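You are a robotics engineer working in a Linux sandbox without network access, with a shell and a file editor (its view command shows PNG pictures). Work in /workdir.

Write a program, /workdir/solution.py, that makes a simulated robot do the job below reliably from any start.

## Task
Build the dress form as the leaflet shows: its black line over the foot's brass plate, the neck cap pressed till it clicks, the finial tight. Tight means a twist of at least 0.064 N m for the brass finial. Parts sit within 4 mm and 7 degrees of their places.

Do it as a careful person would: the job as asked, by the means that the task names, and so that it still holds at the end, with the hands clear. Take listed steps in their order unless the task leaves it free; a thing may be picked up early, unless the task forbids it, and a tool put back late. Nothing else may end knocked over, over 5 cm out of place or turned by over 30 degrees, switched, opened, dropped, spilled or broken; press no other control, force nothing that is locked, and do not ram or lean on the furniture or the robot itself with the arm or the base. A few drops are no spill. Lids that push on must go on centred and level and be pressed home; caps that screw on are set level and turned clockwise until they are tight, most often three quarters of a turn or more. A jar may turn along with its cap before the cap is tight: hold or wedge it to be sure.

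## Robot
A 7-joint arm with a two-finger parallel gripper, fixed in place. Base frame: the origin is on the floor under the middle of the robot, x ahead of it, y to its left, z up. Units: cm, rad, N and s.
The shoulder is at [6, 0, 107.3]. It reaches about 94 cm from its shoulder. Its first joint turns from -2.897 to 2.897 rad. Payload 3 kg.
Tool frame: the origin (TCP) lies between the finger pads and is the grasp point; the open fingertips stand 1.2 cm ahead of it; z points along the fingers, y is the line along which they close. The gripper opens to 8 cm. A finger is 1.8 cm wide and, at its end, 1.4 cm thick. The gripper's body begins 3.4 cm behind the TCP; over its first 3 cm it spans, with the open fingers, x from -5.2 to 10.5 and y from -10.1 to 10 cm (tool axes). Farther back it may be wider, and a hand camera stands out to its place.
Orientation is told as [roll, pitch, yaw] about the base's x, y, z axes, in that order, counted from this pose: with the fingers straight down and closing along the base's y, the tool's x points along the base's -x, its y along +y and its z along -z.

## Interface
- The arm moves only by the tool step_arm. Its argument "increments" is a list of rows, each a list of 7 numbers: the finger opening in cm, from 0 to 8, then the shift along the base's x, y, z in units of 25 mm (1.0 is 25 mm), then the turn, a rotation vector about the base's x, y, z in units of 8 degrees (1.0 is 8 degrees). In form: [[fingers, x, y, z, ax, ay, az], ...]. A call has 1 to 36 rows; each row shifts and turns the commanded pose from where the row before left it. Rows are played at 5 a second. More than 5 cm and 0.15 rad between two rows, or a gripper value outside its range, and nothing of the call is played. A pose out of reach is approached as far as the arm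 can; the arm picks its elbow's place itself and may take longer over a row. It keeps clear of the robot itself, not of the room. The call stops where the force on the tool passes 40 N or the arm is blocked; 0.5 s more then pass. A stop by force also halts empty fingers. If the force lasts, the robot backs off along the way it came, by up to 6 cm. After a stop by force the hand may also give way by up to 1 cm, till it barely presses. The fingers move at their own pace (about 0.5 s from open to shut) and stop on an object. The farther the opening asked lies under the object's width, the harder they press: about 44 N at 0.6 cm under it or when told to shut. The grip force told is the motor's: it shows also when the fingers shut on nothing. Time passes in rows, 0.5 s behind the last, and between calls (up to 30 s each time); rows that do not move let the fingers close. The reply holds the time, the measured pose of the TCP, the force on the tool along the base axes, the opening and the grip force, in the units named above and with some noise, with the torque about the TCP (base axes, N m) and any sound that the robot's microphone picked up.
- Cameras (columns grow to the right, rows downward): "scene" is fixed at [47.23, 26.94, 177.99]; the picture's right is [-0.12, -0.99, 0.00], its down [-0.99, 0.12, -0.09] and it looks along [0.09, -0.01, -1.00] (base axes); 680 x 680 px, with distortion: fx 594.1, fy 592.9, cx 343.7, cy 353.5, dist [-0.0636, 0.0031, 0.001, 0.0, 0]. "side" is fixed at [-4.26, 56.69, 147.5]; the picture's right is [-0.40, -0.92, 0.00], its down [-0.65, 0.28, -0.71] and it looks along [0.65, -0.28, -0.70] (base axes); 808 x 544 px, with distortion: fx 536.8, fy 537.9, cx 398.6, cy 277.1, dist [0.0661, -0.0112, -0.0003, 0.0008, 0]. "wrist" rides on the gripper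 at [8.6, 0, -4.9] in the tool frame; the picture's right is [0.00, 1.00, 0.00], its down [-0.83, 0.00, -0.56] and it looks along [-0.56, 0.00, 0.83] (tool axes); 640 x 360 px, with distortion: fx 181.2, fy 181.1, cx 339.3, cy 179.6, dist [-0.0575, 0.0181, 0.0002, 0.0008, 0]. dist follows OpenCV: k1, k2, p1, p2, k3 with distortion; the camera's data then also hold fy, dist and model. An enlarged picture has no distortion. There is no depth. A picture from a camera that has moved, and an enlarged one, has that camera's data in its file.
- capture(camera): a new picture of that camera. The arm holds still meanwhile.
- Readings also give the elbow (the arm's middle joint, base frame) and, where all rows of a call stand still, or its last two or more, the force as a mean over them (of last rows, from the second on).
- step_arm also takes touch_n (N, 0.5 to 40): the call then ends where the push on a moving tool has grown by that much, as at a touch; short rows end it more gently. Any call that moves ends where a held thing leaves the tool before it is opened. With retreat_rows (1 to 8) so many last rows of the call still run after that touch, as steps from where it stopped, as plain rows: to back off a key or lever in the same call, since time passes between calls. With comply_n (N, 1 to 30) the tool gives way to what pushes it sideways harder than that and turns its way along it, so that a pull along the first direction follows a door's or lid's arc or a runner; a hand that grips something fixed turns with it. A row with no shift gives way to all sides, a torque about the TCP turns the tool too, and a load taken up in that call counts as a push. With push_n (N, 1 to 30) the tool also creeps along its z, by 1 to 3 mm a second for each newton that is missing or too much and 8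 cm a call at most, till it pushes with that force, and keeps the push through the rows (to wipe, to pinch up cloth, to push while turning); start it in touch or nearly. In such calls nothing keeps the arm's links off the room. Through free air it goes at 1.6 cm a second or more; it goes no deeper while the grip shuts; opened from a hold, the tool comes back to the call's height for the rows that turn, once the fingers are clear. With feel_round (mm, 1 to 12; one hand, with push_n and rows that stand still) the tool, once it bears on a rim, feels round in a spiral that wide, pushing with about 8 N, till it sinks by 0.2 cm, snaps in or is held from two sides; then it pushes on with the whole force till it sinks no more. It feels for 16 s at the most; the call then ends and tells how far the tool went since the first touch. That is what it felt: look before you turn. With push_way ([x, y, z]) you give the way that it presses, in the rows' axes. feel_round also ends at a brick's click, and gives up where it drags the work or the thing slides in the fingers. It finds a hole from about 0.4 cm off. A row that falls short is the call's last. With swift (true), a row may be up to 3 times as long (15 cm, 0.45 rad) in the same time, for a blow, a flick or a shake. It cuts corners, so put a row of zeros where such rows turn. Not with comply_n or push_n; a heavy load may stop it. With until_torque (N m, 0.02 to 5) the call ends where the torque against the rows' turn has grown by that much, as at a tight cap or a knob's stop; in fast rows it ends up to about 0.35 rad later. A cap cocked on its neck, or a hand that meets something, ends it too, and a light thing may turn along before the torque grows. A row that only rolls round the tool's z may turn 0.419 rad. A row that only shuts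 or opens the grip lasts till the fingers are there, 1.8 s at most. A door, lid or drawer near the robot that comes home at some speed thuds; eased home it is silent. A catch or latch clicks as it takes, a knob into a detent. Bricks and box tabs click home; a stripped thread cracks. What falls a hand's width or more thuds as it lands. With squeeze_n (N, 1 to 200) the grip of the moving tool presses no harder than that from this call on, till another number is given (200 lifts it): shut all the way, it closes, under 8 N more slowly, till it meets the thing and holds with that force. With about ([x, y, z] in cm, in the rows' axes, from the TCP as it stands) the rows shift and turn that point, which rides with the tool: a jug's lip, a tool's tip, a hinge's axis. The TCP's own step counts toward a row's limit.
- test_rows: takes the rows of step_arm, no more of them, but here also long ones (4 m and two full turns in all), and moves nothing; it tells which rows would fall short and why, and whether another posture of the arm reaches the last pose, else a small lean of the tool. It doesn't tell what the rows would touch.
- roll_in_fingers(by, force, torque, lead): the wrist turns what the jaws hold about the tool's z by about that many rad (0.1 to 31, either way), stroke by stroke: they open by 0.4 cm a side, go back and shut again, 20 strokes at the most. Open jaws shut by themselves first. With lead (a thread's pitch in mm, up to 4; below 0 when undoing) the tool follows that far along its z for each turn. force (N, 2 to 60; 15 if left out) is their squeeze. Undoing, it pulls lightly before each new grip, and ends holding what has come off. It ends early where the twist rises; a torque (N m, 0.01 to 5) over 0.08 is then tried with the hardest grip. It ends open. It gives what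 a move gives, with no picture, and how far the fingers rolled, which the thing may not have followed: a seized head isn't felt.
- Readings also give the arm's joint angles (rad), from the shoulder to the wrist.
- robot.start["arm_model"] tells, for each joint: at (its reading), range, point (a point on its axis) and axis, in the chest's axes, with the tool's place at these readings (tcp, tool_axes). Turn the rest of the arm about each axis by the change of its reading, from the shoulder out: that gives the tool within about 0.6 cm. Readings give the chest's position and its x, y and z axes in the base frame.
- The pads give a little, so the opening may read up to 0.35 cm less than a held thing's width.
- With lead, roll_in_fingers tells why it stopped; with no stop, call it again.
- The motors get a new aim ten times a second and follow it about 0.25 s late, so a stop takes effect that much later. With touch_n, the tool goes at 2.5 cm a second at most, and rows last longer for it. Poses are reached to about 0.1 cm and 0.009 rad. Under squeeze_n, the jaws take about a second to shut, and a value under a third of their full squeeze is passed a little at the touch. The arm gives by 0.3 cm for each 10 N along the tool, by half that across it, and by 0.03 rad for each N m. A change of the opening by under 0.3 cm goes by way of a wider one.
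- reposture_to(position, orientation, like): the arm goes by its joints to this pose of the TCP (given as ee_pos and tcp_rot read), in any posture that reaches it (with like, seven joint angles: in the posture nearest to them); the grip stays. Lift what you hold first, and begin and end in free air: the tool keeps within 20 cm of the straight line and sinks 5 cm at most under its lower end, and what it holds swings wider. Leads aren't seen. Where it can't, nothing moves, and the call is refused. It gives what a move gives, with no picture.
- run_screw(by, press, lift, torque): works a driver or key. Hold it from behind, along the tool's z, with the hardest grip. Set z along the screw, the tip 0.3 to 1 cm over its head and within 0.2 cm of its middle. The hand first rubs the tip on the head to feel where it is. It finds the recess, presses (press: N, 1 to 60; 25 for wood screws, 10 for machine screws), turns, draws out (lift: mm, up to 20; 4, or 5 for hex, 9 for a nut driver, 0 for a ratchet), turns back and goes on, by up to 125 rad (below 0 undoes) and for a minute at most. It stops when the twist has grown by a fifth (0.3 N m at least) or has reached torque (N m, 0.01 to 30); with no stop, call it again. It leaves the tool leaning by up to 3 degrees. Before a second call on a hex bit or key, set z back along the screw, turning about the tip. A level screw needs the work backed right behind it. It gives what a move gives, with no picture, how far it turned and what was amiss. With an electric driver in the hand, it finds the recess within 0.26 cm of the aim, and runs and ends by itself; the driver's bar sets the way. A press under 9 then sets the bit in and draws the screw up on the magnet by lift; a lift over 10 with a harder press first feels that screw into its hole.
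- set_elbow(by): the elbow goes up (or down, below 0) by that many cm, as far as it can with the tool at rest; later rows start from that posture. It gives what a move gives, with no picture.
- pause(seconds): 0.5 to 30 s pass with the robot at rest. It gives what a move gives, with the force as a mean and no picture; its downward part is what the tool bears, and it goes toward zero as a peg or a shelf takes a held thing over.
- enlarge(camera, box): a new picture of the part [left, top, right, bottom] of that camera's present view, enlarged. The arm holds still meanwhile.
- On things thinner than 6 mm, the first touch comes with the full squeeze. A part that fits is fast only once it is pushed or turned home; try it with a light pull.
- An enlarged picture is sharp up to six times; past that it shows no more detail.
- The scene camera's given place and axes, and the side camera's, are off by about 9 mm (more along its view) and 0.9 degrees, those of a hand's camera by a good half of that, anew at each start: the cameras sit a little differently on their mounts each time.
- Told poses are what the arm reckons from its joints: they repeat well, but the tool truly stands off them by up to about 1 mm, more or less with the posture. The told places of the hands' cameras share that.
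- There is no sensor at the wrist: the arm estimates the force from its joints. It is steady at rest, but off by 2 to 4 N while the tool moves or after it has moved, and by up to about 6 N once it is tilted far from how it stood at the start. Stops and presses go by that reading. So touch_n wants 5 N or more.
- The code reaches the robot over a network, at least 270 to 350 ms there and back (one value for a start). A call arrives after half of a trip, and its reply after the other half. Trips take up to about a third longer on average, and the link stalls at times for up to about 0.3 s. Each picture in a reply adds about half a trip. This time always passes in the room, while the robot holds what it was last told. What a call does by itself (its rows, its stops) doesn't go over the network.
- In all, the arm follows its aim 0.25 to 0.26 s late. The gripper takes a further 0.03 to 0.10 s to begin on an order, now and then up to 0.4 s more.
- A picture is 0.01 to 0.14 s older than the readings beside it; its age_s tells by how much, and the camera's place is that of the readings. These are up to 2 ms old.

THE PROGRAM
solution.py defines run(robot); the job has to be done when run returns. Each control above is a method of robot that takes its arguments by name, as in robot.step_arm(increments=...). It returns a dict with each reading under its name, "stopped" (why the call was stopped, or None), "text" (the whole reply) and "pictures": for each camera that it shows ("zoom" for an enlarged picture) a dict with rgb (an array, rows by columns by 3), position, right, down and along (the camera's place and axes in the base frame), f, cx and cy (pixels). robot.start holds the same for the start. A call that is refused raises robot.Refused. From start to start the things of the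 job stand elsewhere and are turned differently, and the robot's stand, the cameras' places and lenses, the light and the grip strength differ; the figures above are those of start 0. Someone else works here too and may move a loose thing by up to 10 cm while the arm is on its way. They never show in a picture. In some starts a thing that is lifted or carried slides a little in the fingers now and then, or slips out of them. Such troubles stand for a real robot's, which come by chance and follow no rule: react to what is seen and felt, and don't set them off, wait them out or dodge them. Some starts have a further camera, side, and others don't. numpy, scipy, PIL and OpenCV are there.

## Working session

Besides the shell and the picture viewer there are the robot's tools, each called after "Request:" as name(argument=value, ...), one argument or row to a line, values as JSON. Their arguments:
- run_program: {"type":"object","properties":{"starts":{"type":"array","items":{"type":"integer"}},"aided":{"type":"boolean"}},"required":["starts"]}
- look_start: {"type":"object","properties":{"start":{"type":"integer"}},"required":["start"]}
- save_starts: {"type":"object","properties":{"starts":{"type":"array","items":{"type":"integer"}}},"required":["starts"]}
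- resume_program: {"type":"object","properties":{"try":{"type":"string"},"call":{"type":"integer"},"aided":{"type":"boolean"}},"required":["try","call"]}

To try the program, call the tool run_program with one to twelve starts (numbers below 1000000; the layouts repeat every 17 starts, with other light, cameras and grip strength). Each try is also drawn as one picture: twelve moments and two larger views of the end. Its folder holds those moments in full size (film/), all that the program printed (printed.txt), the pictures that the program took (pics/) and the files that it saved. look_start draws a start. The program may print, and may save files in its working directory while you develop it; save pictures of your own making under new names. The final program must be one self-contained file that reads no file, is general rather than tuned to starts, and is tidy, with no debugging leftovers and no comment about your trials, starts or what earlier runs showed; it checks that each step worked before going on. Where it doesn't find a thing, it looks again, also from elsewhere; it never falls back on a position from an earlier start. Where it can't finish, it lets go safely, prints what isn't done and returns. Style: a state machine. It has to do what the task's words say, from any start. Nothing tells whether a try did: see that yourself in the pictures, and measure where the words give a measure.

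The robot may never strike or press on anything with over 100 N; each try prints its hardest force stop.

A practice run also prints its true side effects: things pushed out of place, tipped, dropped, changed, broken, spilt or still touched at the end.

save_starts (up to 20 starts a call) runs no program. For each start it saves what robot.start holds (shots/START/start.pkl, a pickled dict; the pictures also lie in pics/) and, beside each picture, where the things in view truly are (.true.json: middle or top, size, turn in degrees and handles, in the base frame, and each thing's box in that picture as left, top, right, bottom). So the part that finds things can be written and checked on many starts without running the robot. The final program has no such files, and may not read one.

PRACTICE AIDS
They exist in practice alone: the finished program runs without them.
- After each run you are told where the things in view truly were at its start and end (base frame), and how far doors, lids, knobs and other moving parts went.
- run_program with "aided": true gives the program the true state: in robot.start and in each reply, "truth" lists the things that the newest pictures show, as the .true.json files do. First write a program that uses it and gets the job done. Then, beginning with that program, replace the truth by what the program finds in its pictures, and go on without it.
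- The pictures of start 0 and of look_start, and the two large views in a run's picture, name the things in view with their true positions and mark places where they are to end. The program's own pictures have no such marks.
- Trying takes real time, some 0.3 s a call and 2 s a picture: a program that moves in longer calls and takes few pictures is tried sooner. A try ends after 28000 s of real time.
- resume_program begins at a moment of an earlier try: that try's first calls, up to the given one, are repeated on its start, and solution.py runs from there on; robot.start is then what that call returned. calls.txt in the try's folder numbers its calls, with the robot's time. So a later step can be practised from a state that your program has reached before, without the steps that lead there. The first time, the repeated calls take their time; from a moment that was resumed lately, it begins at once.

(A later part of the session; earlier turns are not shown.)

```bash
cd /workdir && cat src/h_states.py
```

```text
# ---------------------------------------------------------------- the state machine

State = enum.Enum("State", "START SEEK CALIBRATE CHOOSE INSPECT PLAN SWEEP MAKE_ROOM GRASP CARRY PUT_ASIDE SEAT "
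                           "REFIND PRESS SCREW VERIFY STRAIGHTEN RECOVER GIVE_UP FINISH END")


class Builder:
    """Has a method for each state, which does that step, checks it and gives the next state."""
    PATIENCE = 16
    TIGHT = 0.1

    def __init__(self, robot):
        self.robot, self.hand, self.map = robot, Hand(robot), Map()
        scene = robot.start["pictures"]["scene"]
        self.middle = View(scene).ground([scene["cx"], scene["cy"]], TABLE)
        self.built, self.awkward, self.fastened, self.straight = [], [], set(), False
        self.part, self.grip, self.goal, self.holding, self.staging = FOOT, None, None, False, False
        self.last_place, self.searches, self.false_finds, self.failed_grips, self.refound = self.middle, 0, [], [], False
        self.haunts = collections.defaultdict(list)
        self.visits = collections.Counter()

    def step(self, state):
        self.visits[state, self.part] += 1
        if self.visits[state, self.part] > self.PATIENCE:
            return State.GIVE_UP
        try:
            return getattr(self, state.name.lower())()
        except (Setback, self.robot.Refused) as trouble:
            print(f"{self.part.name}, {state.name.lower()}: {trouble}")
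            return {State.GIVE_UP: State.FINISH, State.FINISH: State.END}.get(state, State.RECOVER)

    # ---- going about and looking

    def room(self, *without):
        return Room(self.hand.arm, self.map.places(*without))

    def load(self):
        return apply(inverse(self.grip.tool), self.part.shape.cloud) if self.holding else None

    def travel(self, goal):
        load = self.load()
        way = self.room().route(cleared(self.hand.tool, load), cleared(goal, load), max(self.hand.opening, self.hand.asked), load)
        if way is None:
            raise Setback("no clear way")
        self.hand.cruise(way)
        if not np.allclose(way[-1], goal):
            self.hand.move([goal])

    def go_high(self, azimuth, radius, pitch=0.0):
        self.travel(pose(around_root(azimuth, radius, OVER_ALL), tool_rot(azimuth, pitch)))

    def view_of(self, thing, frame, margin):
        view = self.hand.look(apply(frame, thing.shape.cloud), margin)
        view.covers += [(other.shape, place) for other, place in self.map.places(thing, LEAFLET, *BOARDS).items()
                        if flat_distance(place[:3, 3], frame[:3, 3]) < 25]
        if self.holding and thing is not self.part:
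            view.covers.append((self.part.shape, view.tool @ inverse(self.grip.tool)))
        return view

    def go_to_see(self, thing, frame, earlier, distance):
        """Goes where the camera sees the thing well, from a side that differs from the earlier views'."""
        middle = apply(frame, thing.shape.middle)
        sights = [unit(middle - view.eye) for view in earlier]
        line_seen = thing.line is None or any(abs(sight @ frame[:3, 1]) > 0.4 for sight in sights)

        def cost(viewpoint):
            tool, sight = viewpoint
            sameness = sum(max(70 * DEG - abs(wrap(np.arctan2(*sight[:2]) - np.arctan2(*old[:2]))), 0) for old in sights)
            way = np.linalg.norm((tool - self.hand.tool)[:3, 3]) / 30 + abs(yaw_and_lean(tool)[0] - yaw_and_lean(self.hand.tool)[0]) / 4
            edge_on = 0 if line_seen else max(0.55 - abs(sight @ frame[:3, 1]), 0)
            return 4 * sameness + way + 8 * edge_on + 4 * abs(sight[2] + 0.72) + np.linalg.norm(tool[:3, 3] - middle) / 10

        if not self.holding:
            self.hand.asked = 8.0
        for more in (0, 10, 20):
            viewpoints = self.room(thing).viewpoints(middle, distance + more, self.load())
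            if viewpoints:
                return self.travel(min(viewpoints, key=cost)[0])
        raise Setback(f"no place from which to see the {thing.name}")

    def examine(self, thing, reach):
        """Measures the thing, within reach of its place on the map, from two sides or more. Tells whether it is there."""
        frame, views = self.map[thing], []
        for count in range(1, 5):
            self.go_to_see(thing, frame, views, 11 if reach < 5 else 24)
            views.append(self.view_of(thing, frame, reach + 0.5))
            score, found = recognise(thing, frame, views[::-1], reach)
            sure = score > 0.69 - 0.035 * count
            if score > PLAUSIBLE:
                frame, reach = found, 1.0
                if thing.line is not None:
                    frame, margin = rightway(thing, frame, views)
                    sure &= margin > 0.8
            if count > 1 and (sure or score < PLAUSIBLE):
                break
        if sure:
            self.map.measure(thing, frame)
        return sure

    def views_of_form(self, parts, middle, margin):
        views = []
        for _ in range(2):
            self.go_to_see(middle, self.map[middle], views, 20 + margin)
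            views.append(self.hand.look(np.concatenate([apply(self.map[part], part.shape.cloud) for part in parts]), margin))
        return views

    def follow_form(self):
        """Measures the form's upper end as a whole. Tells whether it has left its place; if so, the map follows."""
        parts, foot = self.built[-4:], self.map[FOOT]
        score, frame = find_form(parts, foot, self.views_of_form(parts, parts[-1], 8))
        top = apply(frame, (0, 0, self.part.seat))
        if score < PLAUSIBLE or flat_distance(top, self.map[self.part][:3, 3]) < 0.7:
            return False
        self.map.measured.update({part: frame @ upright(part.seat * EZ, self.misturn(part)) for part in filter(self.on_form, PARTS)})
        return True

    def look_in_hand(self):
        if not self.still_held():
            raise Setback("it has left the fingers")
        view = self.view_of(self.part, self.hand.tool @ inverse(self.grip.tool), 1.0)
        score, held = in_hand(self.part, inverse(self.grip.tool), view)
        if score > PLAUSIBLE:
            self.grip.tool = inverse(held)
        elif not self.grip.pinch:
            self.grip.pinch = self.staging = True
            raise Setback("it does not show rightly in the fingers")

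    def overview(self):
        """An overview from a place that the present search has not used yet, and whether the scene camera took it."""
        count, self.searches = self.searches % 8, self.searches + 1
        azimuth = azimuth_of(self.middle)
        if count in (0, 2):
            self.go_high(azimuth - (90 - 12 * count) * DEG, 35)
            tiles = [self.robot.enlarge(camera="scene", box=[left, top, left + 236, top + 236])["pictures"]["zoom"]
                     for left, top in itertools.product((0, 222, 444), repeat=2)]
            return Overview(tiles, self.middle, 64, told_camera(tiles[0])), True
        spot = self.last_place if count == 1 else around_root(azimuth + (0, -22, 22, -40, 40)[count - 3] * DEG, 64, TABLE)
        self.hand.asked = 8.0
        self.go_high(azimuth_of(spot), np.clip(flat_distance(spot, ARM_ROOT) - 6, 35, 62), 12 * DEG)
        tiles = [self.hand.enlarge([left, top, left + 160, top + 90]) for left, top in itertools.product((190, 330), (60, 135, 210))]
        return Overview([picture for picture, _ in tiles], spot, 30, tiles[0][1] @ self.hand.mount), False

    # ---- where parts are to go

    def misturn(self, part):
        """How far a keyed part is turned from the foot's front."""
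        return wrap(part.turns * (yaw_of(self.map[part]) - yaw_of(self.map[FOOT]))) / max(part.turns, 1)

    def base(self):
        return [thing for thing in self.built if thing is not CUSHION][-1]

    def next_part(self):
        return next((part for part in PARTS if part not in self.built), None)

    def seats(self, part):
        """The part's poses on the form as it stands."""
        base = self.base()
        yaw = yaw_of(self.map[FOOT]) + self.misturn(base) - np.clip(self.misturn(base), -DEG, DEG)
        axis = apply(self.map[base], (0, 0, base.shape.high[2] - 1))
        spot = [axis[0], axis[1], self.map[base][2, 3] + part.seat - base.seat]
        return [upright(spot, yaw + spin) for spin in np.linspace(0, 2 * np.pi, part.turns or 24, endpoint=False)]

    def on_form(self, part):
        """Whether one of the upper parts is about as high as its seat, which it can only be on the form."""
        return part in self.map and part.seat > 5 and -2 < self.map[part][2, 3] - TABLE - part.seat < PROUD.get(part, 0) + 0.4

    def sits(self, part):
        offset = inverse(self.seats(part)[0]) @ self.map[part]
        if part in PROUD and abs(offset[2, 3]) < 0.45:
            return True
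        turned = abs(self.misturn(part) - self.misturn(self.base())) if part.turns else 0
        return (np.hypot(*offset[:2, 3]) < 0.3 and abs(offset[2, 3]) < PROUD.get(part, 0) + 0.25
                and tilt_of(offset) < 7 * DEG and turned < 10 * DEG)

    def to_axis(self, frame):
        """The level shift that brings a pose onto the foot's axis."""
        return (self.map[FOOT] - frame)[:3, 3] * [1, 1, 0]

    def astray(self, part):
        """How much farther a part on the form stands from the foot's axis than the play of the joints explains."""
        return np.linalg.norm(self.to_axis(self.map[part])) - 0.25 - 0.008 * part.seat

    def place_foot(self, frame):
        """Puts the foot on the map, with all that is built on it."""
        move = frame @ inverse(self.map[FOOT])
        self.map.measured.update({part: move @ self.map[part] for part in self.built[1:]})
        self.map.measure(FOOT, frame)

    def spare_spots(self, part):
        """The roomiest handy spots of the boards."""
        others, foot = self.room(part, *BOARDS).tree, self.map[FOOT][:3, 3]

        def merit(spot):
            radius = flat_distance(spot, ARM_ROOT)
            return min(others.query(spot + 5 * EZ)[0], 14) + min(flat_distance(spot, foot), 24) / 2 - abs(radius - 58) / 4 - max(radius - 68, 0)

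        ticks = np.linspace(-1, 1, 9) * (12 - part.shape.radius)
        spots = [apply(self.map[board], (x, y, 0)) * [1, 1, 0] + (TABLE + BOARD_TOP) * EZ
                 for board in BOARDS if board in self.map for x in ticks for y in ticks]
        return sorted((spot for spot in spots if others.query(spot + 2 * EZ)[0] > part.shape.radius + 1.5), key=merit)[-2:]

    def goals_for(self, part, staging):
        """Gives for a grip the costs and poses in which the part may be let go: on a spare spot if staging, else on its seat."""
        if staging:
            return functools.partial(set_downs, part, spots=self.spare_spots(part))
        return lambda grip: [(0, seat) for seat in self.seats(part)]

    def grip_in(self, room):
        """The best grip on the part, if there is any; the part's pose as that grip takes it; and whether it is for staging."""
        part, frames = self.part, [self.map[self.part]]
        if part is POST and is_down(frames[0]):
            frames.append(frames[0] @ POST_END_FOR_END)
        choices = [(True, grips_of, 6 if part is POST else 2), (True, pinches_of, 30)]
        if not self.staging and len(frames) == 1:
            choices.insert(0, (False, grips_of, 0))
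        best, result = np.inf, (None, frames[0], self.staging)
        for (staging, ways, detour), frame in itertools.product(choices, frames):
            if best > detour + 2:
                cost, grip = best_grip(room, part, frame, self.goals_for(part, staging), self.failed_grips, ways)
                if cost + detour < best:
                    best, result = cost + detour, (grip, frame, staging)
        return result

    def hemmed_in(self):
        """The parts that the growing form will make hard to fetch."""
        places, result = self.map.places(), []
        for part in PARTS:
            frame = places.pop(part, None)
            if part not in (CUSHION, POST) and frame is not None:
                later = best_grip(Room(self.hand.arm, places), part, frame, self.goals_for(part, False))[0]
                if later > 3 and later > best_grip(self.room(part), part, frame, self.goals_for(part, True))[0] + 0.5:
                    result.append(part)
            places[part] = self.seats(part)[0]
        return result

    def doubt_top(self):
        """Has the form's top part measured again before anything more is put on it."""
        self.built = self.built[:-1] or self.built

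    # ---- the fingers

    def still_held(self):
        return self.holding and self.hand.opening > self.grip.width / 3

    def release(self):
        self.hand.open(self.grip.opening)
        if self.holding:
            self.map.measured[self.part] = self.hand.tool @ inverse(self.grip.tool)
        self.holding = False
        self.hand.move([backed_off(self.hand.tool)], 1.5)

    def reach_over(self, part, height, opening, lean=np.zeros(3)):
        """Brings the open fingers down along the form to this height of the part on its top; gives that pose."""
        frame, widths = self.map[part], HOLDS[part][0].widths
        yaw = azimuth_of(frame[:3, 3]) + WRIST_MIDDLE
        yaw += wrap(2 * (yaw_of(frame) - yaw)) / 2 if len(widths) > 1 else 0
        tool = pose(apply(frame, (0, 0, height)), turn(lean) @ tool_rot(yaw))
        self.grip, self.hand.asked = Grip(inverse(frame) @ tool, widths[-1], 0), opening
        self.travel(backed_off(tool))
        self.hand.close_in(tool, -tool[:3, 2])
        return tool

    def clasp(self):
        self.hand.shut(12 if self.part is CUSHION else 40)
        give = self.grip.width / 2 if self.grip.pinch else 1.0 if self.part is CUSHION else 0.5
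        if not -give < self.hand.opening - self.grip.width < 0.3:
            raise Setback("the fingers did not shut on it rightly")

    # ---- the states

    def start(self):
        self.hand.move([pose(around_root(azimuth_of(self.hand.tool[:3, 3]), 38, 112), self.hand.tool[:3, :3])])
        return State.SEEK

    def seek(self):
        """Takes one overview and looks in it for the part, and for all else that is not where the map has it."""
        overview, from_scene = self.overview()
        register = self.map.seen if from_scene else self.map.measured
        if from_scene:
            register.update(overview.leaflet())
            boards = overview.boards()
            register.update(boards if len(boards) >= sum(board in self.map for board in BOARDS) else {})
        missing = [thing for thing in [FOOT, *PARTS] if thing not in self.map]
        for thing, frame in [*self.map.places(FOOT, HOLDER, *BOARDS).items(), *((self.part, frame) for frame in self.false_finds)]:
            frame = self.map.as_seen(frame) if from_scene else frame
            if from_scene and thing in PARTS and thing not in [self.part, *self.built] and not overview.shows(thing, frame):
                missing.append(thing)
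            else:
                overview.cross_out(thing.shape, frame)
< truncated 8 characters >with_holder = HOLDER not in self.map and self.searches <= 3
        found = overview.locate([POST_IN_HOLDER if thing is POST and with_holder else thing
                                 for thing in missing if from_scene or thing is self.part])
        if POST_IN_HOLDER in found:
            found[POST] = found.pop(POST_IN_HOLDER)
        if POST in found and not self.haunts[POST]:
            found[HOLDER] = found[POST]
        for thing, frame in found.items():
            self.map.forget(thing)
            register[thing] = frame
        if self.part not in self.map and self.haunts[self.part]:
            self.map.measured[self.part] = self.haunts[self.part].pop()
        if self.part not in self.map or (LEAFLET not in self.map and self.searches < 3):
            return State.SEEK
        return State.CALIBRATE if self.part is FOOT else State.INSPECT

    def calibrate(self):
        """Measures the foot from all round, which also tells how the wrist camera truly sits.

        If a form that stands off the foot's axis has not been moved as a whole, it leans.
        """
        hand, before = self.hand, self.map[FOOT]
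        self.go_high(azimuth_of(before[:3, 3]), max(flat_distance(before[:3, 3], ARM_ROOT) - 20, 35))
        reach = 11 if self.built else 5
        views = [self.view_of(FOOT, before, reach)]
        score, frame = recognise(FOOT, before, views, reach)
        if self.built and (score < PLAUSIBLE or flat_distance(frame[:3, 3], before[:3, 3]) < 0.5):
            return State.STRAIGHTEN
        if score < PLAUSIBLE:
            self.map.forget(FOOT)
            raise Setback("it is not where it was seen")
        for distance in (24, 11, 11, 22, 11, 11):
            self.place_foot(frame)
            self.go_to_see(FOOT, frame, views[1:], distance)
            views.append(self.view_of(FOOT, frame, 2))
            frame = upright(frame[:3, 3] * [1, 1, 0] + TABLE * EZ, plate_side(frame, views))
            frame, hand.mount = calibrate(FOOT.shape, frame, views, hand.told_mount, hand.mount)
        if support(FOOT.shape, frame, views).min() < PLAUSIBLE:
            hand.mount = hand.told_mount
            raise Setback("its views do not agree")
        self.place_foot(frame)
        if not self.built:
            self.built, self.searches = [FOOT], 0
            self.awkward = self.hemmed_in()
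        return State.CHOOSE

    def choose(self):
        if not self.built:
            self.part = FOOT
            return State.CALIBRATE if FOOT in self.map else State.SEEK
        if self.next_part() is None:
            return State.VERIFY
        self.staging = bool(self.awkward)
        self.part = self.awkward[0] if self.staging else self.next_part()
        return State.INSPECT if self.part in self.map else State.SEEK

    def inspect(self):
        """Measures the part, and goes on by where it is: still to be fetched, to be fastened, or in its place."""
        part, frame = self.part, self.map[self.part]
        found = self.examine(part, 2.5)
        if not found and self.on_form(part) and self.follow_form():
            found = self.examine(part, 2.5)
        if not found:
            self.map.forget(part)
        if any(self.astray(other) > 0 for other in filter(self.on_form, PARTS)):
            return State.CALIBRATE
        if not found:
            if self.searches:
                self.false_finds.append(frame)
            else:
                self.last_place = frame[:3, 3]
            if part is POST and not self.haunts[POST]:
                self.map.forget(HOLDER)
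            raise Setback("it is not where it was thought to be")
        self.searches, self.false_finds = 0, []
        if self.staging or part is not self.next_part() or not self.sits(part):
            self.fastened.discard(part)
            return State.PLAN
        proud = self.map[part][2, 3] - self.seats(part)[0][2, 3]
        if part is CAP and CAP not in self.fastened and (self.visits[State.PRESS, CAP] < 3 or proud > 0.1):
            return State.PRESS
        if part is FINIAL and (FINIAL not in self.fastened or proud > 0.25):
            return State.SCREW
        self.built.append(part)
        return State.CHOOSE

    def plan(self):
        """Chooses a grip that takes the part to its seat, or else to a spot where it can be gripped anew."""
        self.grip, self.map.measured[self.part], self.staging = self.grip_in(self.room(self.part))
        if self.grip is not None:
            return State.GRASP
        if self.part not in self.awkward:
            return State.SWEEP
        self.awkward.remove(self.part)
        return State.CHOOSE

    def sweep(self):
        """Pushes a part that cannot be gripped out into the open."""
        hand, part, frame = self.hand, self.part, self.map[self.part]
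        way, start = best_sweep(self.room(part), apply(frame, part.shape.cloud))
        if way is None or self.on_form(part) or self.visits[State.SWEEP, part] % 3 == 0:
            return State.MAKE_ROOM
        hand.asked = 0.0
        self.travel(backed_off(start))
        if hand.creep(start, -start[:3, 2], 0.25):
            raise Setback("the fingers met something")
        hand.creep(shifted(start, SWEEP * way), -way, 0.35)
        end = shifted(hand.tool, -0.6 * way)
        self.map.measured[part] = shifted(frame, (end - start)[:3, 3])
        hand.move([end, backed_off(end)], 1.5)
        return State.CHOOSE

    def make_room(self):
        """Has what is in the hand's way put aside: a neighbour, or as little of the form as will do. The cap stays on its section."""
        neighbours = [[other] for other in self.map.places(self.part, POST, *self.built) if other in PARTS]
        upper_ends = [self.built[:kept:-1] for kept in range(len(self.built) - 2, 1, -1)]
        for others in neighbours + upper_ends:
            if self.grip_in(self.room(self.part, *others))[0] is not None:
                self.awkward = [*others, self.part]
                if CAP in others and CAP in self.built:
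                    self.awkward.remove(CAP)
                    self.map.forget(CAP)
                self.built = [thing for thing in self.built if thing not in others]
                break
        return State.CHOOSE

    def grasp(self):
        hand, part, grip, frame = self.hand, self.part, self.grip, self.map[self.part]
        hand.asked = grip.opening
        self.failed_grips.append(frame @ grip.tool)
        self.travel(backed_off(frame @ grip.tool))
        view = self.view_of(part, frame, 1.0)
        frame = fit(part.shape, frame, [view], [0.05, 0.05, 0.03, 0.01, 0.01, 0.02], 0.15)
        if support(part.shape, frame, [view])[0] < PLAUSIBLE:
            self.failed_grips.pop()
            raise Setback("it is no longer where it was measured")
        tool = frame @ grip.tool
        hand.move([backed_off(tool, 3.0)])
        if hand.creep(tool, -tool[:3, 2], 0.25) and np.linalg.norm((hand.tool - tool)[:3, 3]) > 0.3:
            if lowest(hand.tool, finger_blocks(grip.opening)).min() > TABLE + BOARD_TOP + 0.2:
                raise Setback("the fingers met something")
            hand.move([shifted(hand.tool, 0.15 * EZ)])
            grip.tool = inverse(frame) @ hand.tool
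        self.clasp()
        self.holding, self.failed_grips = True, []
        self.haunts[part] = [self.seats(part)[0], frame] * 2
        self.map.forget(part)
        hand.move([shifted(hand.tool, (ENTRY[part] + 1.5) * EZ)], 0.8)
        return State.CARRY

    def carry(self):
        self.look_in_hand()
        cost, self.goal = best_release(self.room(), self.grip, self.goals_for(self.part, self.staging)(self.grip))
        if cost == np.inf:
            self.staging = True
            return State.CARRY
        self.travel(arrival(self.goal @ self.grip.tool))
        return State.PUT_ASIDE if self.staging else State.SEAT

    def put_aside(self):
        self.look_in_hand()
        tool, hangs = self.goal @ self.grip.tool, apply(self.goal, self.part.shape.cloud)[:, 2].min() > TABLE + BOARD_TOP + 0.05
        self.hand.move([shifted(tool, 4 * EZ), shifted(tool, (3 if self.grip.pinch else 1) * EZ)], 1.5)
        self.hand.creep(tool if hangs else shifted(tool, -1.2 * EZ))
        self.release()
        self.awkward = [part for part in self.awkward if part is not self.part]
        return State.CHOOSE

    def seat(self):
        """Lowers the part onto the form; aslant towards the foot's axis, so that the play of the joints does not add up."""
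        hand, part, base = self.hand, self.part, self.base()
        self.look_in_hand()
        view = self.view_of(base, self.map[base], 1.0)
        frame = fit(base.shape, self.map[base], [view], [0.15, 0.15, 0.1, 0.003, 0.003, 0.02], 0.2)
        if support(base.shape, frame, [view])[0] > PLAUSIBLE:
            self.map.measured[base] = shifted(frame, (self.map[base] - frame)[2, 3] * EZ)
        elif not self.refound:
            return State.REFIND
        self.goal, self.refound = min(self.seats(part), key=lambda seat: angle_between(seat, self.goal)), False
        way = EZ if part in PROUD else unit(EZ - self.to_axis(self.goal).clip(-0.2, 0.2) / ENTRY[part])
        entry = shifted(self.goal @ self.grip.tool, ENTRY[part] * EZ)
        resting, hover = shifted(entry, (PROUD.get(part, 0) - ENTRY[part]) * way), shifted(entry, 0.35 * way)
        hand.move([shifted(hover, 2.5 * EZ)])
        hand.close_in(hover)
        hand.clicked = False
        felt = hand.creep(shifted(resting, -0.5 * way), way)
        for options in ({}, {"feel_round": 4}):
            if hand.tool[2, 3] > resting[2, 3] + 0.17 and self.still_held():
                hand.press(10, **options)
        if hand.tool[2, 3] > resting[2, 3] + 0.45 or not felt or not self.still_held():
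            if self.still_held() and self.visits[State.SEAT, part] % 3 == 0:
                self.staging = True
                self.doubt_top()
            raise Setback("it did not go onto its seat")
        aside = self.to_axis(hand.tool @ inverse(self.grip.tool))
        if np.linalg.norm(aside) > 0.2 and self.on_form(base):
            hand.move([shifted(hand.tool, aside)])
        self.release()
        return State.INSPECT

    def refind(self):
        """The form's top does not show where it was measured. Unless it does from elsewhere, the held part is put aside."""
        base, before = self.base(), self.map[self.base()]
        self.refound = self.examine(base, 2.5) and np.linalg.norm((self.map[base] - before)[:3, 3]) < 0.4
        if base is FOOT:
            self.map.measured[FOOT] = before
        if not self.refound:
            self.built, self.staging = self.built[:self.built.index(base)], True
        return State.CARRY

    def press(self):
        """Presses on the cap with the fingertips, on both sides of its stud."""
        tool = self.reach_over(CAP, 3.2, 1.1)
        if not self.hand.creep(shifted(tool, -1.2 * EZ)):
            raise Setback("it was not felt")
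        for force in (24, 30):
            self.hand.press(force)
            if self.hand.clicked:
                self.fastened.add(CAP)
                break
        self.hand.move([backed_off(tool)], 1.5)
        return State.INSPECT

    def screw(self):
        tool = self.reach_over(FINIAL, 1.7, 4.5)
        for _ in range(8):
            tight = self.hand.screw(8, self.TIGHT)
            tool[2, 3] = self.hand.tool[2, 3]
            if tight:
                self.fastened.add(FINIAL)
                break
            self.hand.move([tool])
        self.release()
        return State.INSPECT

    def verify(self):
        """Measures how far each oval part of the finished form is turned from the brass plate."""
        keyed = [SHOULDER, BUST, WAIST, HIP, PLATE]
        views = self.views_of_form(keyed, BUST, 0.5)
        for part in keyed:
            self.map.measured[part] = turned_in_form(part, self.map.places(), views)
        self.straight = max(abs(self.misturn(part)) for part in keyed) < min(3 + self.visits[State.STRAIGHTEN, FINIAL], 6) * DEG
        return State.FINISH if self.straight else State.STRAIGHTEN

    def straighten(self):
        """Leads the form upright by its top. Tightening winds up the play of all joints; dying swings leave each near its middle."""
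        root, form = apply(self.map[FOOT], (0, 0, CUSHION.seat)), list(filter(self.on_form, PARTS))
        lean = np.cross(EZ, unit(self.map[max(form, key=self.astray)][:3, 3] - root))
        homes = {part: upright(root + np.linalg.norm(self.map[part][:3, 3] - root) * EZ, yaw_of(self.map[part])) for part in form}
        self.map.measured.update({part: twisted(home, np.r_[0, 0, 0, lean], root) for part, home in homes.items()})
        top = min(form[-1], CAP, key=PARTS.index)
        self.reach_over(top, HOLDS[top][0].floor + 1.5, HOLDS[top][0].widths[-1] + 2.2, lean)
        self.clasp()
        for swing in np.array([13, -10, 7, -4.5, 2, 0]) * DEG - self.misturn(SHOULDER) if FINIAL in self.fastened else [0]:
            self.hand.move([homes[top] @ upright((0, 0, 0), swing) @ self.grip.tool], 0.5)
        self.release()
        self.map.measured.update(homes)
        self.built = [part for part in self.built if part is not self.part]
        return State.CHOOSE

    def recover(self):
        """Gets the hand clear, and goes on with the part if it is still held, or else from the start of its step."""
        if self.still_held():
            self.hand.move([shifted(self.hand.tool, 3 * EZ)], 1.0)
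            return State.CARRY
        if self.holding:
            self.holding, self.last_place = False, self.hand.tool[:3, 3]
            self.doubt_top()
        self.hand.open(max(self.hand.opening, self.grip.opening if self.grip else 0))
        if self.hand.tool[2, 3] < OVER_ALL - 1:
            self.hand.play(between(self.hand.tool, backed_off(self.hand.tool), 1.5))
        return State.CHOOSE

    def give_up(self):
        """Tells what is not done, and sets a held part down: on a free spot if it can, else where it is."""
        undone = [f"the {part.name}" for part in PARTS if part not in self.built]
        print("Not done:", ", ".join(undone + ["the black line over the brass plate"]))
        if self.still_held():
            cost, goal = best_release(self.room(), self.grip, self.goals_for(self.part, True)(self.grip))
            if cost < np.inf:
                with contextlib.suppress(Setback):
                    self.travel(shifted(goal @ self.grip.tool, 4 * EZ))
            self.hand.creep(shifted(self.hand.tool, (TABLE - self.hand.tool[2, 3]) * EZ))
            self.release()
        self.holding = False
        return State.FINISH

    def finish(self):
        self.go_high(azimuth_of(self.hand.tool[:3, 3]), 35)
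        if self.straight:
            print("The dress form is built.")
        return State.END


def run(robot):
    builder, state = Builder(robot), State.START
    while state is not State.END:
        state = builder.step(state)
```

```bash
cd /workdir && cat src/f_plan.py
```

```text
# ---------------------------------------------------------------- the arm and the room

DOWN = np.diag([-1.0, 1.0, -1.0])
WRIST_MIDDLE = 45 * DEG
OVER_PARTS, OVER_ALL = TABLE + 9, TABLE + 45
SWEEP = 7.0
GRIPPER_BODY = [([-5.2, -10.1, -11], [3.2, 10.1, -3.4]), ([3.2, -3, -8.5], [10.5, 3, -3.4])]
FOREARM = [(0, 7.5, 8), (0, 1, 7.5), (7, 7, 7.5), (7, 1, 7), (14, 5.5, 7.5), (14, 0.5, 7), (21, 1.5, 8.5), (28, 0, 8), (35, 0, 8.5)]
WRIST = [(15, 8), (21, 7), (26, 7)]


def tool_rot(yaw, pitch=0.0):
    """Fingers down with the camera looking along yaw; a pitch over zero raises the camera's side."""
    return turn(yaw * EZ) @ turn(pitch * EY) @ DOWN


def yaw_and_lean(tool):
    """The tool's yaw, counted so that the wrist can turn between any two, and its lean as a turn vector."""
    middle = azimuth_of(tool[:3, 3]) + WRIST_MIDDLE
    yaw = middle + wrap(yaw_of(tool[:3, :3] @ DOWN) - middle)
    return yaw, turn_vector(tool[:3, :3] @ tool_rot(yaw).T)


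def between(start, end, step=3.0):
    """Evenly spaced tool poses after start, up to end; long ways curve round the arm's root."""
    def spelt(tool):
        yaw, lean = yaw_and_lean(tool)
        return np.array([azimuth_of(tool[:3, 3]), flat_distance(tool[:3, 3], ARM_ROOT), tool[2, 3], yaw, *lean])

    first, last = spelt(start), spelt(end)
    change = last - first
    length = np.linalg.norm(change[:3] * [max(first[1], last[1]), 1, 1])
    count = int(max(length / step, (abs(change[3]) + np.linalg.norm(change[4:])) / 0.14)) + 1
    return [pose(around_root(*row[:3]), turn(row[4:]) @ tool_rot(row[3])) for row in np.linspace(first, last, count + 1)[1:]]


def through(stops, step=3.0):
    return [tool for a, b in zip(stops, stops[1:]) if not np.allclose(a, b) for tool in between(a, b, step)]


def finger_blocks(opening, inset=0.0):
    half = opening / 2
    return [block for s in (-1, 1) for block in (([-0.9, s * half, -0.9], [0.9, s * (half + 1.4), 1.2]),
                                                 ([-1.1, s * (half + inset), -3.4], [1.1, s * (half + 2.6), -0.9]))]


def lowest(tool, blocks):
    """The height of each block's lowest corner."""
    blocks = np.array(blocks)
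    return apply(tool, blocks.mean(axis=1))[:, 2] - np.abs(blocks[:, 1] - blocks[:, 0]) @ np.abs(tool[2, :3]) / 2


def distances_to(blocks, points):
    """For each block, how far the nearest of the points lies outside it."""
    blocks = np.array(blocks)
    outside = np.maximum(np.abs(points[:, None] - blocks.mean(axis=1)) - np.abs(blocks[:, 1] - blocks[:, 0]) / 2, 0)
    return np.sqrt((outside ** 2).sum(axis=2).min(axis=0, initial=99))


def cleared(tool, load=None):
    """The pose raised till the hand and its load, a cloud in the tool's frame, pass over all loose parts."""
    low = lowest(tool, finger_blocks(8) + GRIPPER_BODY).min()
    low = low if load is None else min(low, apply(tool, load)[:, 2].min())
    return shifted(tool, max(OVER_PARTS - low, 0) * EZ)


def backed_off(tool, length=4.5):
    return tool @ pose((0, 0, -length))


def arrival(tool):
    """Over the place where a part is let go, and aside so that the camera sees that place past the part."""
    return shifted(tool, 7 * EZ + tool[:3, :3] @ (-5, 0, -7) * [1, 1, 0])


class Arm:
    """The joints that reach a tool pose, with the elbow up."""

    def __init__(self, start):
        model = start["arm_model"]
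        chest = pose(start["chest position"], np.transpose(start["chest axes"]))
        self.home, (low, self.high) = np.array(model["at"]), np.transpose(model["range"])
        self.low = np.maximum(low, [-3, -2, -3, 0.55, -3, -1, -4])
        self.points, self.axes = apply(chest, model["point"]), unit(np.array(model["axis"])) @ chest[:3, :3].T
        self.tool = chest @ pose(model["tcp"], Rotation.from_matrix(np.transpose(model["tool_axes"])).as_matrix())

    def place(self, joints):
        """For rows of joint angles: points on the joints' axes, the axes, and the tool's places and orientations."""
        rot, shift, points, axes = np.eye(3), np.zeros((len(joints), 3)), [], []
        for point, axis, angles in zip(self.points, self.axes, (joints - self.home).T):
            points.append(rot @ point + shift)
            axes.append(rot @ axis + 0 * shift)
            rot = rot @ Rotation.from_rotvec(angles[:, None] * axis).as_matrix()
            shift = points[-1] - rot @ point
        return np.stack(points, 1), np.stack(axes, 1), rot @ self.tool[:3, 3] + shift, rot @ self.tool[:3, :3]

    def nearer(self, joints, tools, elbow=1.0):
        """Rows of joint angles after the least change towards the poses, and what they lacked of them before.

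        elbow is the share of its due that the joint which swings the elbow takes on.
        """
        points, axes, place, rot = self.place(joints)
        error = np.hstack([(tools[:, :3, 3] - place) / 30, turn_vector(tools[:, :3, :3] @ rot.transpose(0, 2, 1))])
        shares = np.array([1, 1, elbow, 1, 1, 1, 1])
        slopes = np.concatenate([np.cross(axes, place[:, None] - points) / 30, axes], axis=2) * shares[:, None]
        step = shares * (slopes @ np.linalg.solve(slopes.transpose(0, 2, 1) @ slopes + 1e-3 * np.eye(6), error[..., None]))[..., 0]
        step /= np.maximum(np.abs(step).max(axis=1, keepdims=True) / 0.4, 1)
        return np.clip(joints + step, self.low, self.high), np.linalg.norm(error, axis=1)

    def solve(self, tools):
        """Joint angles for each pose, and how far they stay from their limits; below zero if out of reach."""
        tools = np.array(tools)
        joints = np.array([[azimuth_of(t[:3, 3]), 0.4, 0, 1.8, 0, 0.95, azimuth_of(t[:3, 3]) - yaw_and_lean(t)[0]] for t in tools])
        for _ in range(24):
            joints, error = self.nearer(joints, tools, 0.2)
        spare = np.minimum(joints - self.low, self.high - joints).min(axis=1)
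        return joints, np.where(error < 0.004, spare, -1.0)

    def rows_upright(self, joints, tools):
        """Through how many of the poses the arm goes from these joint angles till its elbow has strayed too far."""
        joints = np.array([joints])
        for count, (tool, upright_joints) in enumerate(zip(tools, self.solve(tools)[0])):
            for _ in range(3):
                joints = self.nearer(joints, tool[None])[0]
            if np.abs(joints - upright_joints).max() > 0.3:
                return count
        return len(tools)

    def balls(self, joints):
        """Centres of balls that hold the forearm, which bulges to the left, and the wrist; and their radii."""
        points, axes, place, rot = self.place(joints)
        forearm = [points[:, 4] - back * axes[:, 4] + left * axes[:, 5] for back, left, _ in FOREARM]
        wrist = [place - back * rot[:, :, 2] for back, _ in WRIST]
        return np.stack(forearm + wrist, 1), np.array([ball[-1] for ball in FOREARM + WRIST])


class Room:
    """What the arm must keep clear of: the things, the table, and the walls that may stand not far beyond them.

    Gaps are told as shares of the gap that each piece of the robot likes to keep: 1 is ample, 0 is a touch.
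    """
    BEYOND = 20

    def __init__(self, arm, places):
        self.arm, self.places = arm, places
        ring = [around_root(azimuth, 32, 0) for azimuth in np.arange(24) * np.pi / 12]
        clouds = {thing: apply(frame, thing.shape.cloud) for thing, frame in places.items()}
        self.points = np.concatenate([ring, *clouds.values()])
        self.tree = cKDTree(self.points)
        self.walls = ConvexHull(np.concatenate([ring] + [c for t, c in clouds.items() if t not in BOARDS])[:, :2]).equations

    def overlaps(self, points):
        return any(solid.contains(apply(inverse(frame), points), 0.25).any()
                   for thing, frame in self.places.items() for solid in thing.shape.solids)

    def gaps(self, tools, opening, load=None):
        """The narrowest gap at each tool pose, the joints there, and how far they stay from their limits."""
        joints, spare = self.arm.solve(tools)
        centres, radii = self.arm.balls(joints)
        free = np.minimum(self.tree.query(centres)[0], centres[..., 2] - TABLE)
        to_walls = self.BEYOND - (centres[..., :2] @ self.walls[:, :2].T + self.walls[:, 2]).max(axis=-1)
        result = ((np.minimum(free, to_walls + 3) - radii).min(axis=1) / 3).clip(max=1)
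        blocks, liked = np.array(finger_blocks(opening) + GRIPPER_BODY), np.array([0.4, 0.8, 0.4, 0.8, 2.0, 2.0])
        for i in np.flatnonzero((spare >= 0) & (result > 0)):
            tool = tools[i]
            near = apply(inverse(tool), self.points[np.abs(self.points - tool[:3, 3]).max(axis=1) < 18])
            result[i] = min(result[i], (np.minimum(distances_to(blocks, near), 3 * (lowest(tool, blocks) - TABLE)) / liked).min())
            if load is not None:
                result[i] = min(result[i], (self.tree.query(apply(tool, load), distance_upper_bound=3)[0].min() - 0.4) / 1.6)
        return np.where(spare >= 0, result, -1.0), joints, spare

    def route(self, start, goal, opening, load=None):
        """The stops of the shortest of some simple ways between two tool poses that keeps clear; or None.

        A load is kept over the table if that can be done.
        """
        def raised(tool, height, inward):
            inward = min(inward, max(flat_distance(tool[:3, 3], ARM_ROOT) - 33, 0))
            return shifted(tool, max(height - tool[2, 3], 0) * EZ - inward * heading(azimuth_of(tool[:3, 3])))

        def length(way):
            off_table = max(45 - min(flat_distance(tool[:3, 3], ARM_ROOT) for tool in way), 0)
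            return sum(np.linalg.norm(a[:3, 3] - b[:3, 3]) + 2 for a, b in zip(way, way[1:])) + 5 * off_table * (load is not None)

        ways = [[start, goal]]
        for height, inward in itertools.product((max(start[2, 3], goal[2, 3]), 94, 101, 108, 116, 124), (0, 8, 20, 32)):
            first, last = raised(start, height, inward), raised(goal, height, inward)
            ways += [[start, first, goal], [start, last, goal], [start, first, last, goal],
                     [start, raised(start, height, 0), first, last, raised(goal, height, 0), goal]]
        ends = self.gaps([start, goal], opening, load)[0].clip(-1, 1)
        fallback = 0.4, None
        for way in sorted(ways, key=length):
            tools = [start] + through(way)
            places = np.array([tool[:3, 3] for tool in tools])
            needed = np.minimum(*(gap + np.linalg.norm(places - end[:3, 3], axis=1) / 8 for gap, end in zip(ends, (start, goal))))
            gaps, joints, spare = self.gaps(tools, opening, load)
            smooth = np.abs(np.diff(joints[spare >= 0], axis=0)).max(initial=0) < 0.6
            share = 1 + (gaps - needed.clip(max=1)).min() if smooth else 0
            if share > 0.9:
                return way
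            fallback = max(fallback, (share, way), key=lambda item: item[0])
        return fallback[1]

    def strain(self, tools, opening, steps):
        """A cost for working at each of these tool poses and at the steps from it; infinite if that cannot be done."""
        gaps, _, spare = self.gaps([step for tool in tools for step in (tool, *steps(tool))], opening)
        gaps, spare = gaps.reshape(len(tools), -1).min(axis=1), spare.reshape(len(tools), -1).min(axis=1)
        cost = 4 * (1 - gaps) ** 2 + 20 * np.maximum(0.25 - spare, 0) ** 2
        return np.where((gaps > 0.1) & (spare > 0.12), cost, np.inf)

    def viewpoints(self, middle, distance, load):
        """Clear tool poses from which the camera sees a spot about this far ahead, past a load; with its lines of sight."""
        rots = [tool_rot(yaw * DEG, pitch * DEG) for yaw in range(0, 360, 15) for pitch in (12, 0, -15, -30)]
        aside = 0 if load is None else 6
        tools = [pose(middle - rot @ (aside, 0, distance + more), rot) for rot in rots for more in (0, 5)]
        tools = [tool for tool in tools if np.allclose(cleared(tool, load), tool)]
        if not tools:
            return []
        gaps, _, spare = self.gaps(tools, 8, load)
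        eyes = np.array([apply(tool, (8.6, 0, -4.9)) for tool in tools])
        sights = middle + np.linspace(0.3, 0.9, 9)[:, None, None] * (eyes - middle)
        usable = (gaps > 0.9) & (spare > 0.1) & (self.tree.query(sights)[0].min(axis=0) > 1.5)
        return [(tool, unit(middle - eye)) for tool, eye, good in zip(tools, eyes, usable) if good]


class Grip:
    """A tool pose in a part's frame, the part's width between the pads there, a cost, and the room left round the part.

    In a pinch the part may turn in ways that are not foreseen.
    """

    def __init__(self, tool, width, cost, room=2.2, pinch=False):
        self.tool, self.width, self.cost, self.pinch = tool, width, cost, pinch
        self.opening = min(width + room, 8.0)

    @property
    def pitch(self):
        return np.arctan2(self.tool[2, 0], -self.tool[2, 2])


def rise_needed(tool, width, ground):
    """How far the tool has to go up for the hand to clear the ground."""
    return max(ground + 0.12 - lowest(tool, finger_blocks(width)[::2]).min(),
               min(ground, TABLE + BOARD_TOP) + 0.25 - lowest(tool, GRIPPER_BODY).min(), 0)


def grips_of(part, frame):
    """Ways to grip the part at its holds as it stands or lies, from above or aslant."""
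    cloud, down = apply(frame, part.shape.cloud), is_down(frame)
    for hold in HOLDS[part]:
        for yaw, pitch in itertools.product(range(0, 360, 15 if len(hold.widths) == 1 else 90),
                                            range(-hold.swing, hold.swing + 1, 6 if down else 12)):
            across_x, slant = len(hold.widths) > 1 and yaw % 180 != 0, min(abs(pitch), 90) * DEG
            width = hold.widths[0 if across_x else -1]
            tool = frame @ pose((0, 0, hold.floor + 0.13 + 1.2 * np.cos(slant) + 0.9 * np.sin(slant)), tool_rot(yaw * DEG, pitch * DEG))
            rise = rise_needed(tool, width, cloud[:, 2].min() - 0.3 * (not down))
            tool = shifted(tool, rise * EZ)
            if tool[2, 2] < -0.3 and rise <= 0.8 * down and distances_to(GRIPPER_BODY, apply(inverse(tool), cloud)).min() > 0.3:
                cost = hold.cost + abs(pitch) / 25 + 0.3 * (pitch != 0) + 0.3 * across_x + np.arccos(-tool[2, 2]) + rise
                cost += 0.4 * abs(np.sin(yaw * DEG)) * (part is SHOULDER) + 4 * abs(tool[2, 1]) * down
                yield Grip(inverse(frame) @ tool, width, cost)
                yield Grip(inverse(frame) @ tool, width, cost + 2, 0.9)


def pinches_of(part, frame):
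    """Ways to pinch the part across its whole width, only to move it."""
    cloud = apply(frame, part.shape.cloud)
    for yaw, pitch in itertools.product(range(0, 360, 15), range(-24, 49, 12)):
        tool = pose(cloud.mean(axis=0), tool_rot(yaw * DEG, pitch * DEG))
        low, high = (extreme(apply(inverse(tool), cloud), axis=0) for extreme in (np.min, np.max))
        tool, width = tool @ pose((0, (low[1] + high[1]) / 2, min(low[2] + 3.0, 0))), high[1] - low[1]
        tool = shifted(tool, rise_needed(tool, width, cloud[:, 2].min()) * EZ)
        x, y, z = apply(inverse(tool), cloud).T
        padded = y[(np.abs(x) < 0.9) & (np.abs(z) < 1.1)]
        firmness = (padded.max(initial=0) - padded.min(initial=0)) / width
        if width < 7 and firmness > 0.85:
            yield Grip(inverse(frame) @ tool, width, abs(pitch) / 25 + 20 * (1 - firmness), 1.0, pinch=True)


def set_downs(part, grip, spots):
    """Poses in which to let the part go on these spots, with their costs.

    Where the grip is too slant to set it upright, it should lean little and fall little, or lie with its top to the robot.
    """
    goals = []
    for lean in np.arange(0, abs(grip.pitch) + 15 * DEG if abs(grip.pitch) > 20 * DEG else 1e-3, 6 * DEG):
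        rot = tool_rot(0, grip.pitch - np.sign(grip.pitch) * lean) @ grip.tool[:3, :3].T
        tool, tilt = part.resting(rot, (0, 0), 0) @ grip.tool, tilt_of(rot)
        fall = max(0.1 - lowest(tool, finger_blocks(grip.opening)).min(), 0.4 - lowest(tool, GRIPPER_BODY).min(), 0)
        if fall < 4.5 and tool[2, 2] < 0 and (part is not POST or not 3 * DEG < tilt < 80 * DEG):
            for spot, yaw in itertools.product(spots, range(0, 360, 30)):
                goal = part.resting(turn(yaw * DEG * EZ) @ rot, spot, spot[2] + fall)
                away = 2 + goal[:3, 2] @ heading(azimuth_of(spot))
                goals.append((tilt / (8 * DEG) + 0.7 * fall + away * (tilt > 60 * DEG), goal))
    return goals


def best_release(room, grip, goals, bound=np.inf):
    """The cheapest of these goals for a part in this grip, if it costs less than the bound: the cost and the pose."""
    tools = [goal @ grip.tool for _, goal in goals]
    drawbacks = np.array([cost + 0.1 * abs(yaw_and_lean(tool)[0] - azimuth_of(tool[:3, 3])) for (cost, _), tool in zip(goals, tools)])
    order, best = np.argsort(drawbacks), (np.inf, None)
    for chunk in (order[first:first + 24] for first in range(0, len(goals), 24)):
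        if drawbacks[chunk[0]] >= min(best[0], bound):
            break
        costs = drawbacks[chunk] + room.strain([tools[i] for i in chunk], grip.opening,
                                               lambda tool: (backed_off(tool), arrival(tool), cleared(arrival(tool))))
        best = min(best, (costs.min(), goals[chunk[costs.argmin()]][1]), key=lambda item: item[0])
    return best


def best_grip(room, part, frame, goals_for, failed=(), ways=grips_of):
    """The cheapest grip that takes the part from its pose to one of the goals for that grip: the cost and the grip, if any.

    Tool poses like those that have failed cost more.
    """
    grips, best = list(ways(part, frame)), (np.inf, None)
    for grip in grips:
        grip.cost += 2 * sum(angle_between(frame @ grip.tool, tool) < 0.3 for tool in failed)
    for grip in sorted(grips, key=lambda grip: grip.cost):
        if grip.cost >= best[0]:
            break
        load = apply(inverse(grip.tool), part.shape.cloud)
        cost = grip.cost + room.strain([frame @ grip.tool], grip.opening,
                                       lambda tool: (backed_off(tool), cleared(backed_off(tool)), cleared(tool, load)))[0]
        if cost < best[0]:
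            cost += best_release(room, grip, goals_for(grip), best[0] - cost)[0]
            best = min(best, (cost, grip), key=lambda item: item[0])
    return best



def sweeps_of(cloud, way):
    """Tool poses just behind a part from which the shut fingers would push it along this way, the lowest first."""
    fingers = finger_blocks(0)
    for height, pitch, yaw in itertools.product((0.2, 1.0, 2.6), (0, 24, 48, -24), range(0, 360, 30)):
        tool = pose(cloud.mean(axis=0) - 20 * way, tool_rot(yaw * DEG, pitch * DEG))
        tool = shifted(tool, (cloud[:, 2].min() + height - lowest(tool, fingers).min()) * EZ)
        for _ in range(12):
            tool = shifted(tool, (distances_to(fingers, apply(inverse(tool), cloud)).min() - 0.6) * way)
        met = apply(inverse(shifted(tool, 1.2 * way)), cloud)
        if distances_to(fingers[::2], met).min() == 0 and distances_to(GRIPPER_BODY, met).min() > 0.2:
            yield tool


def best_sweep(room, cloud):
    """The way in which to push a part out into the open, and the tool pose from which to do it; if there are any."""
    def crowding(way):
        middle = cloud.mean(axis=0) + SWEEP * way
        free = min(room.tree.query(cloud + SWEEP * way)[0].min(), 3) + room.tree.query(middle + 14 * EZ)[0]
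        return max(abs(flat_distance(middle, ARM_ROOT) - 62) - 12, 0) - free

    for way in sorted(map(heading, np.arange(16) * np.pi / 8), key=crowding):
        lengths = np.linspace(0, SWEEP, 6)
        tools = [] if any(room.overlaps(cloud + length * way) for length in lengths[1:]) else list(sweeps_of(cloud, way))
        if tools:
            costs = np.linspace(0, 3, len(tools)) + room.strain(tools, 0, lambda tool: [
                step for along in (shifted(tool, length * way) for length in lengths)
                for step in (along, backed_off(along), cleared(backed_off(along)))])
            if costs.min() < np.inf:
                return way, tools[costs.argmin()]
    return None, None
```

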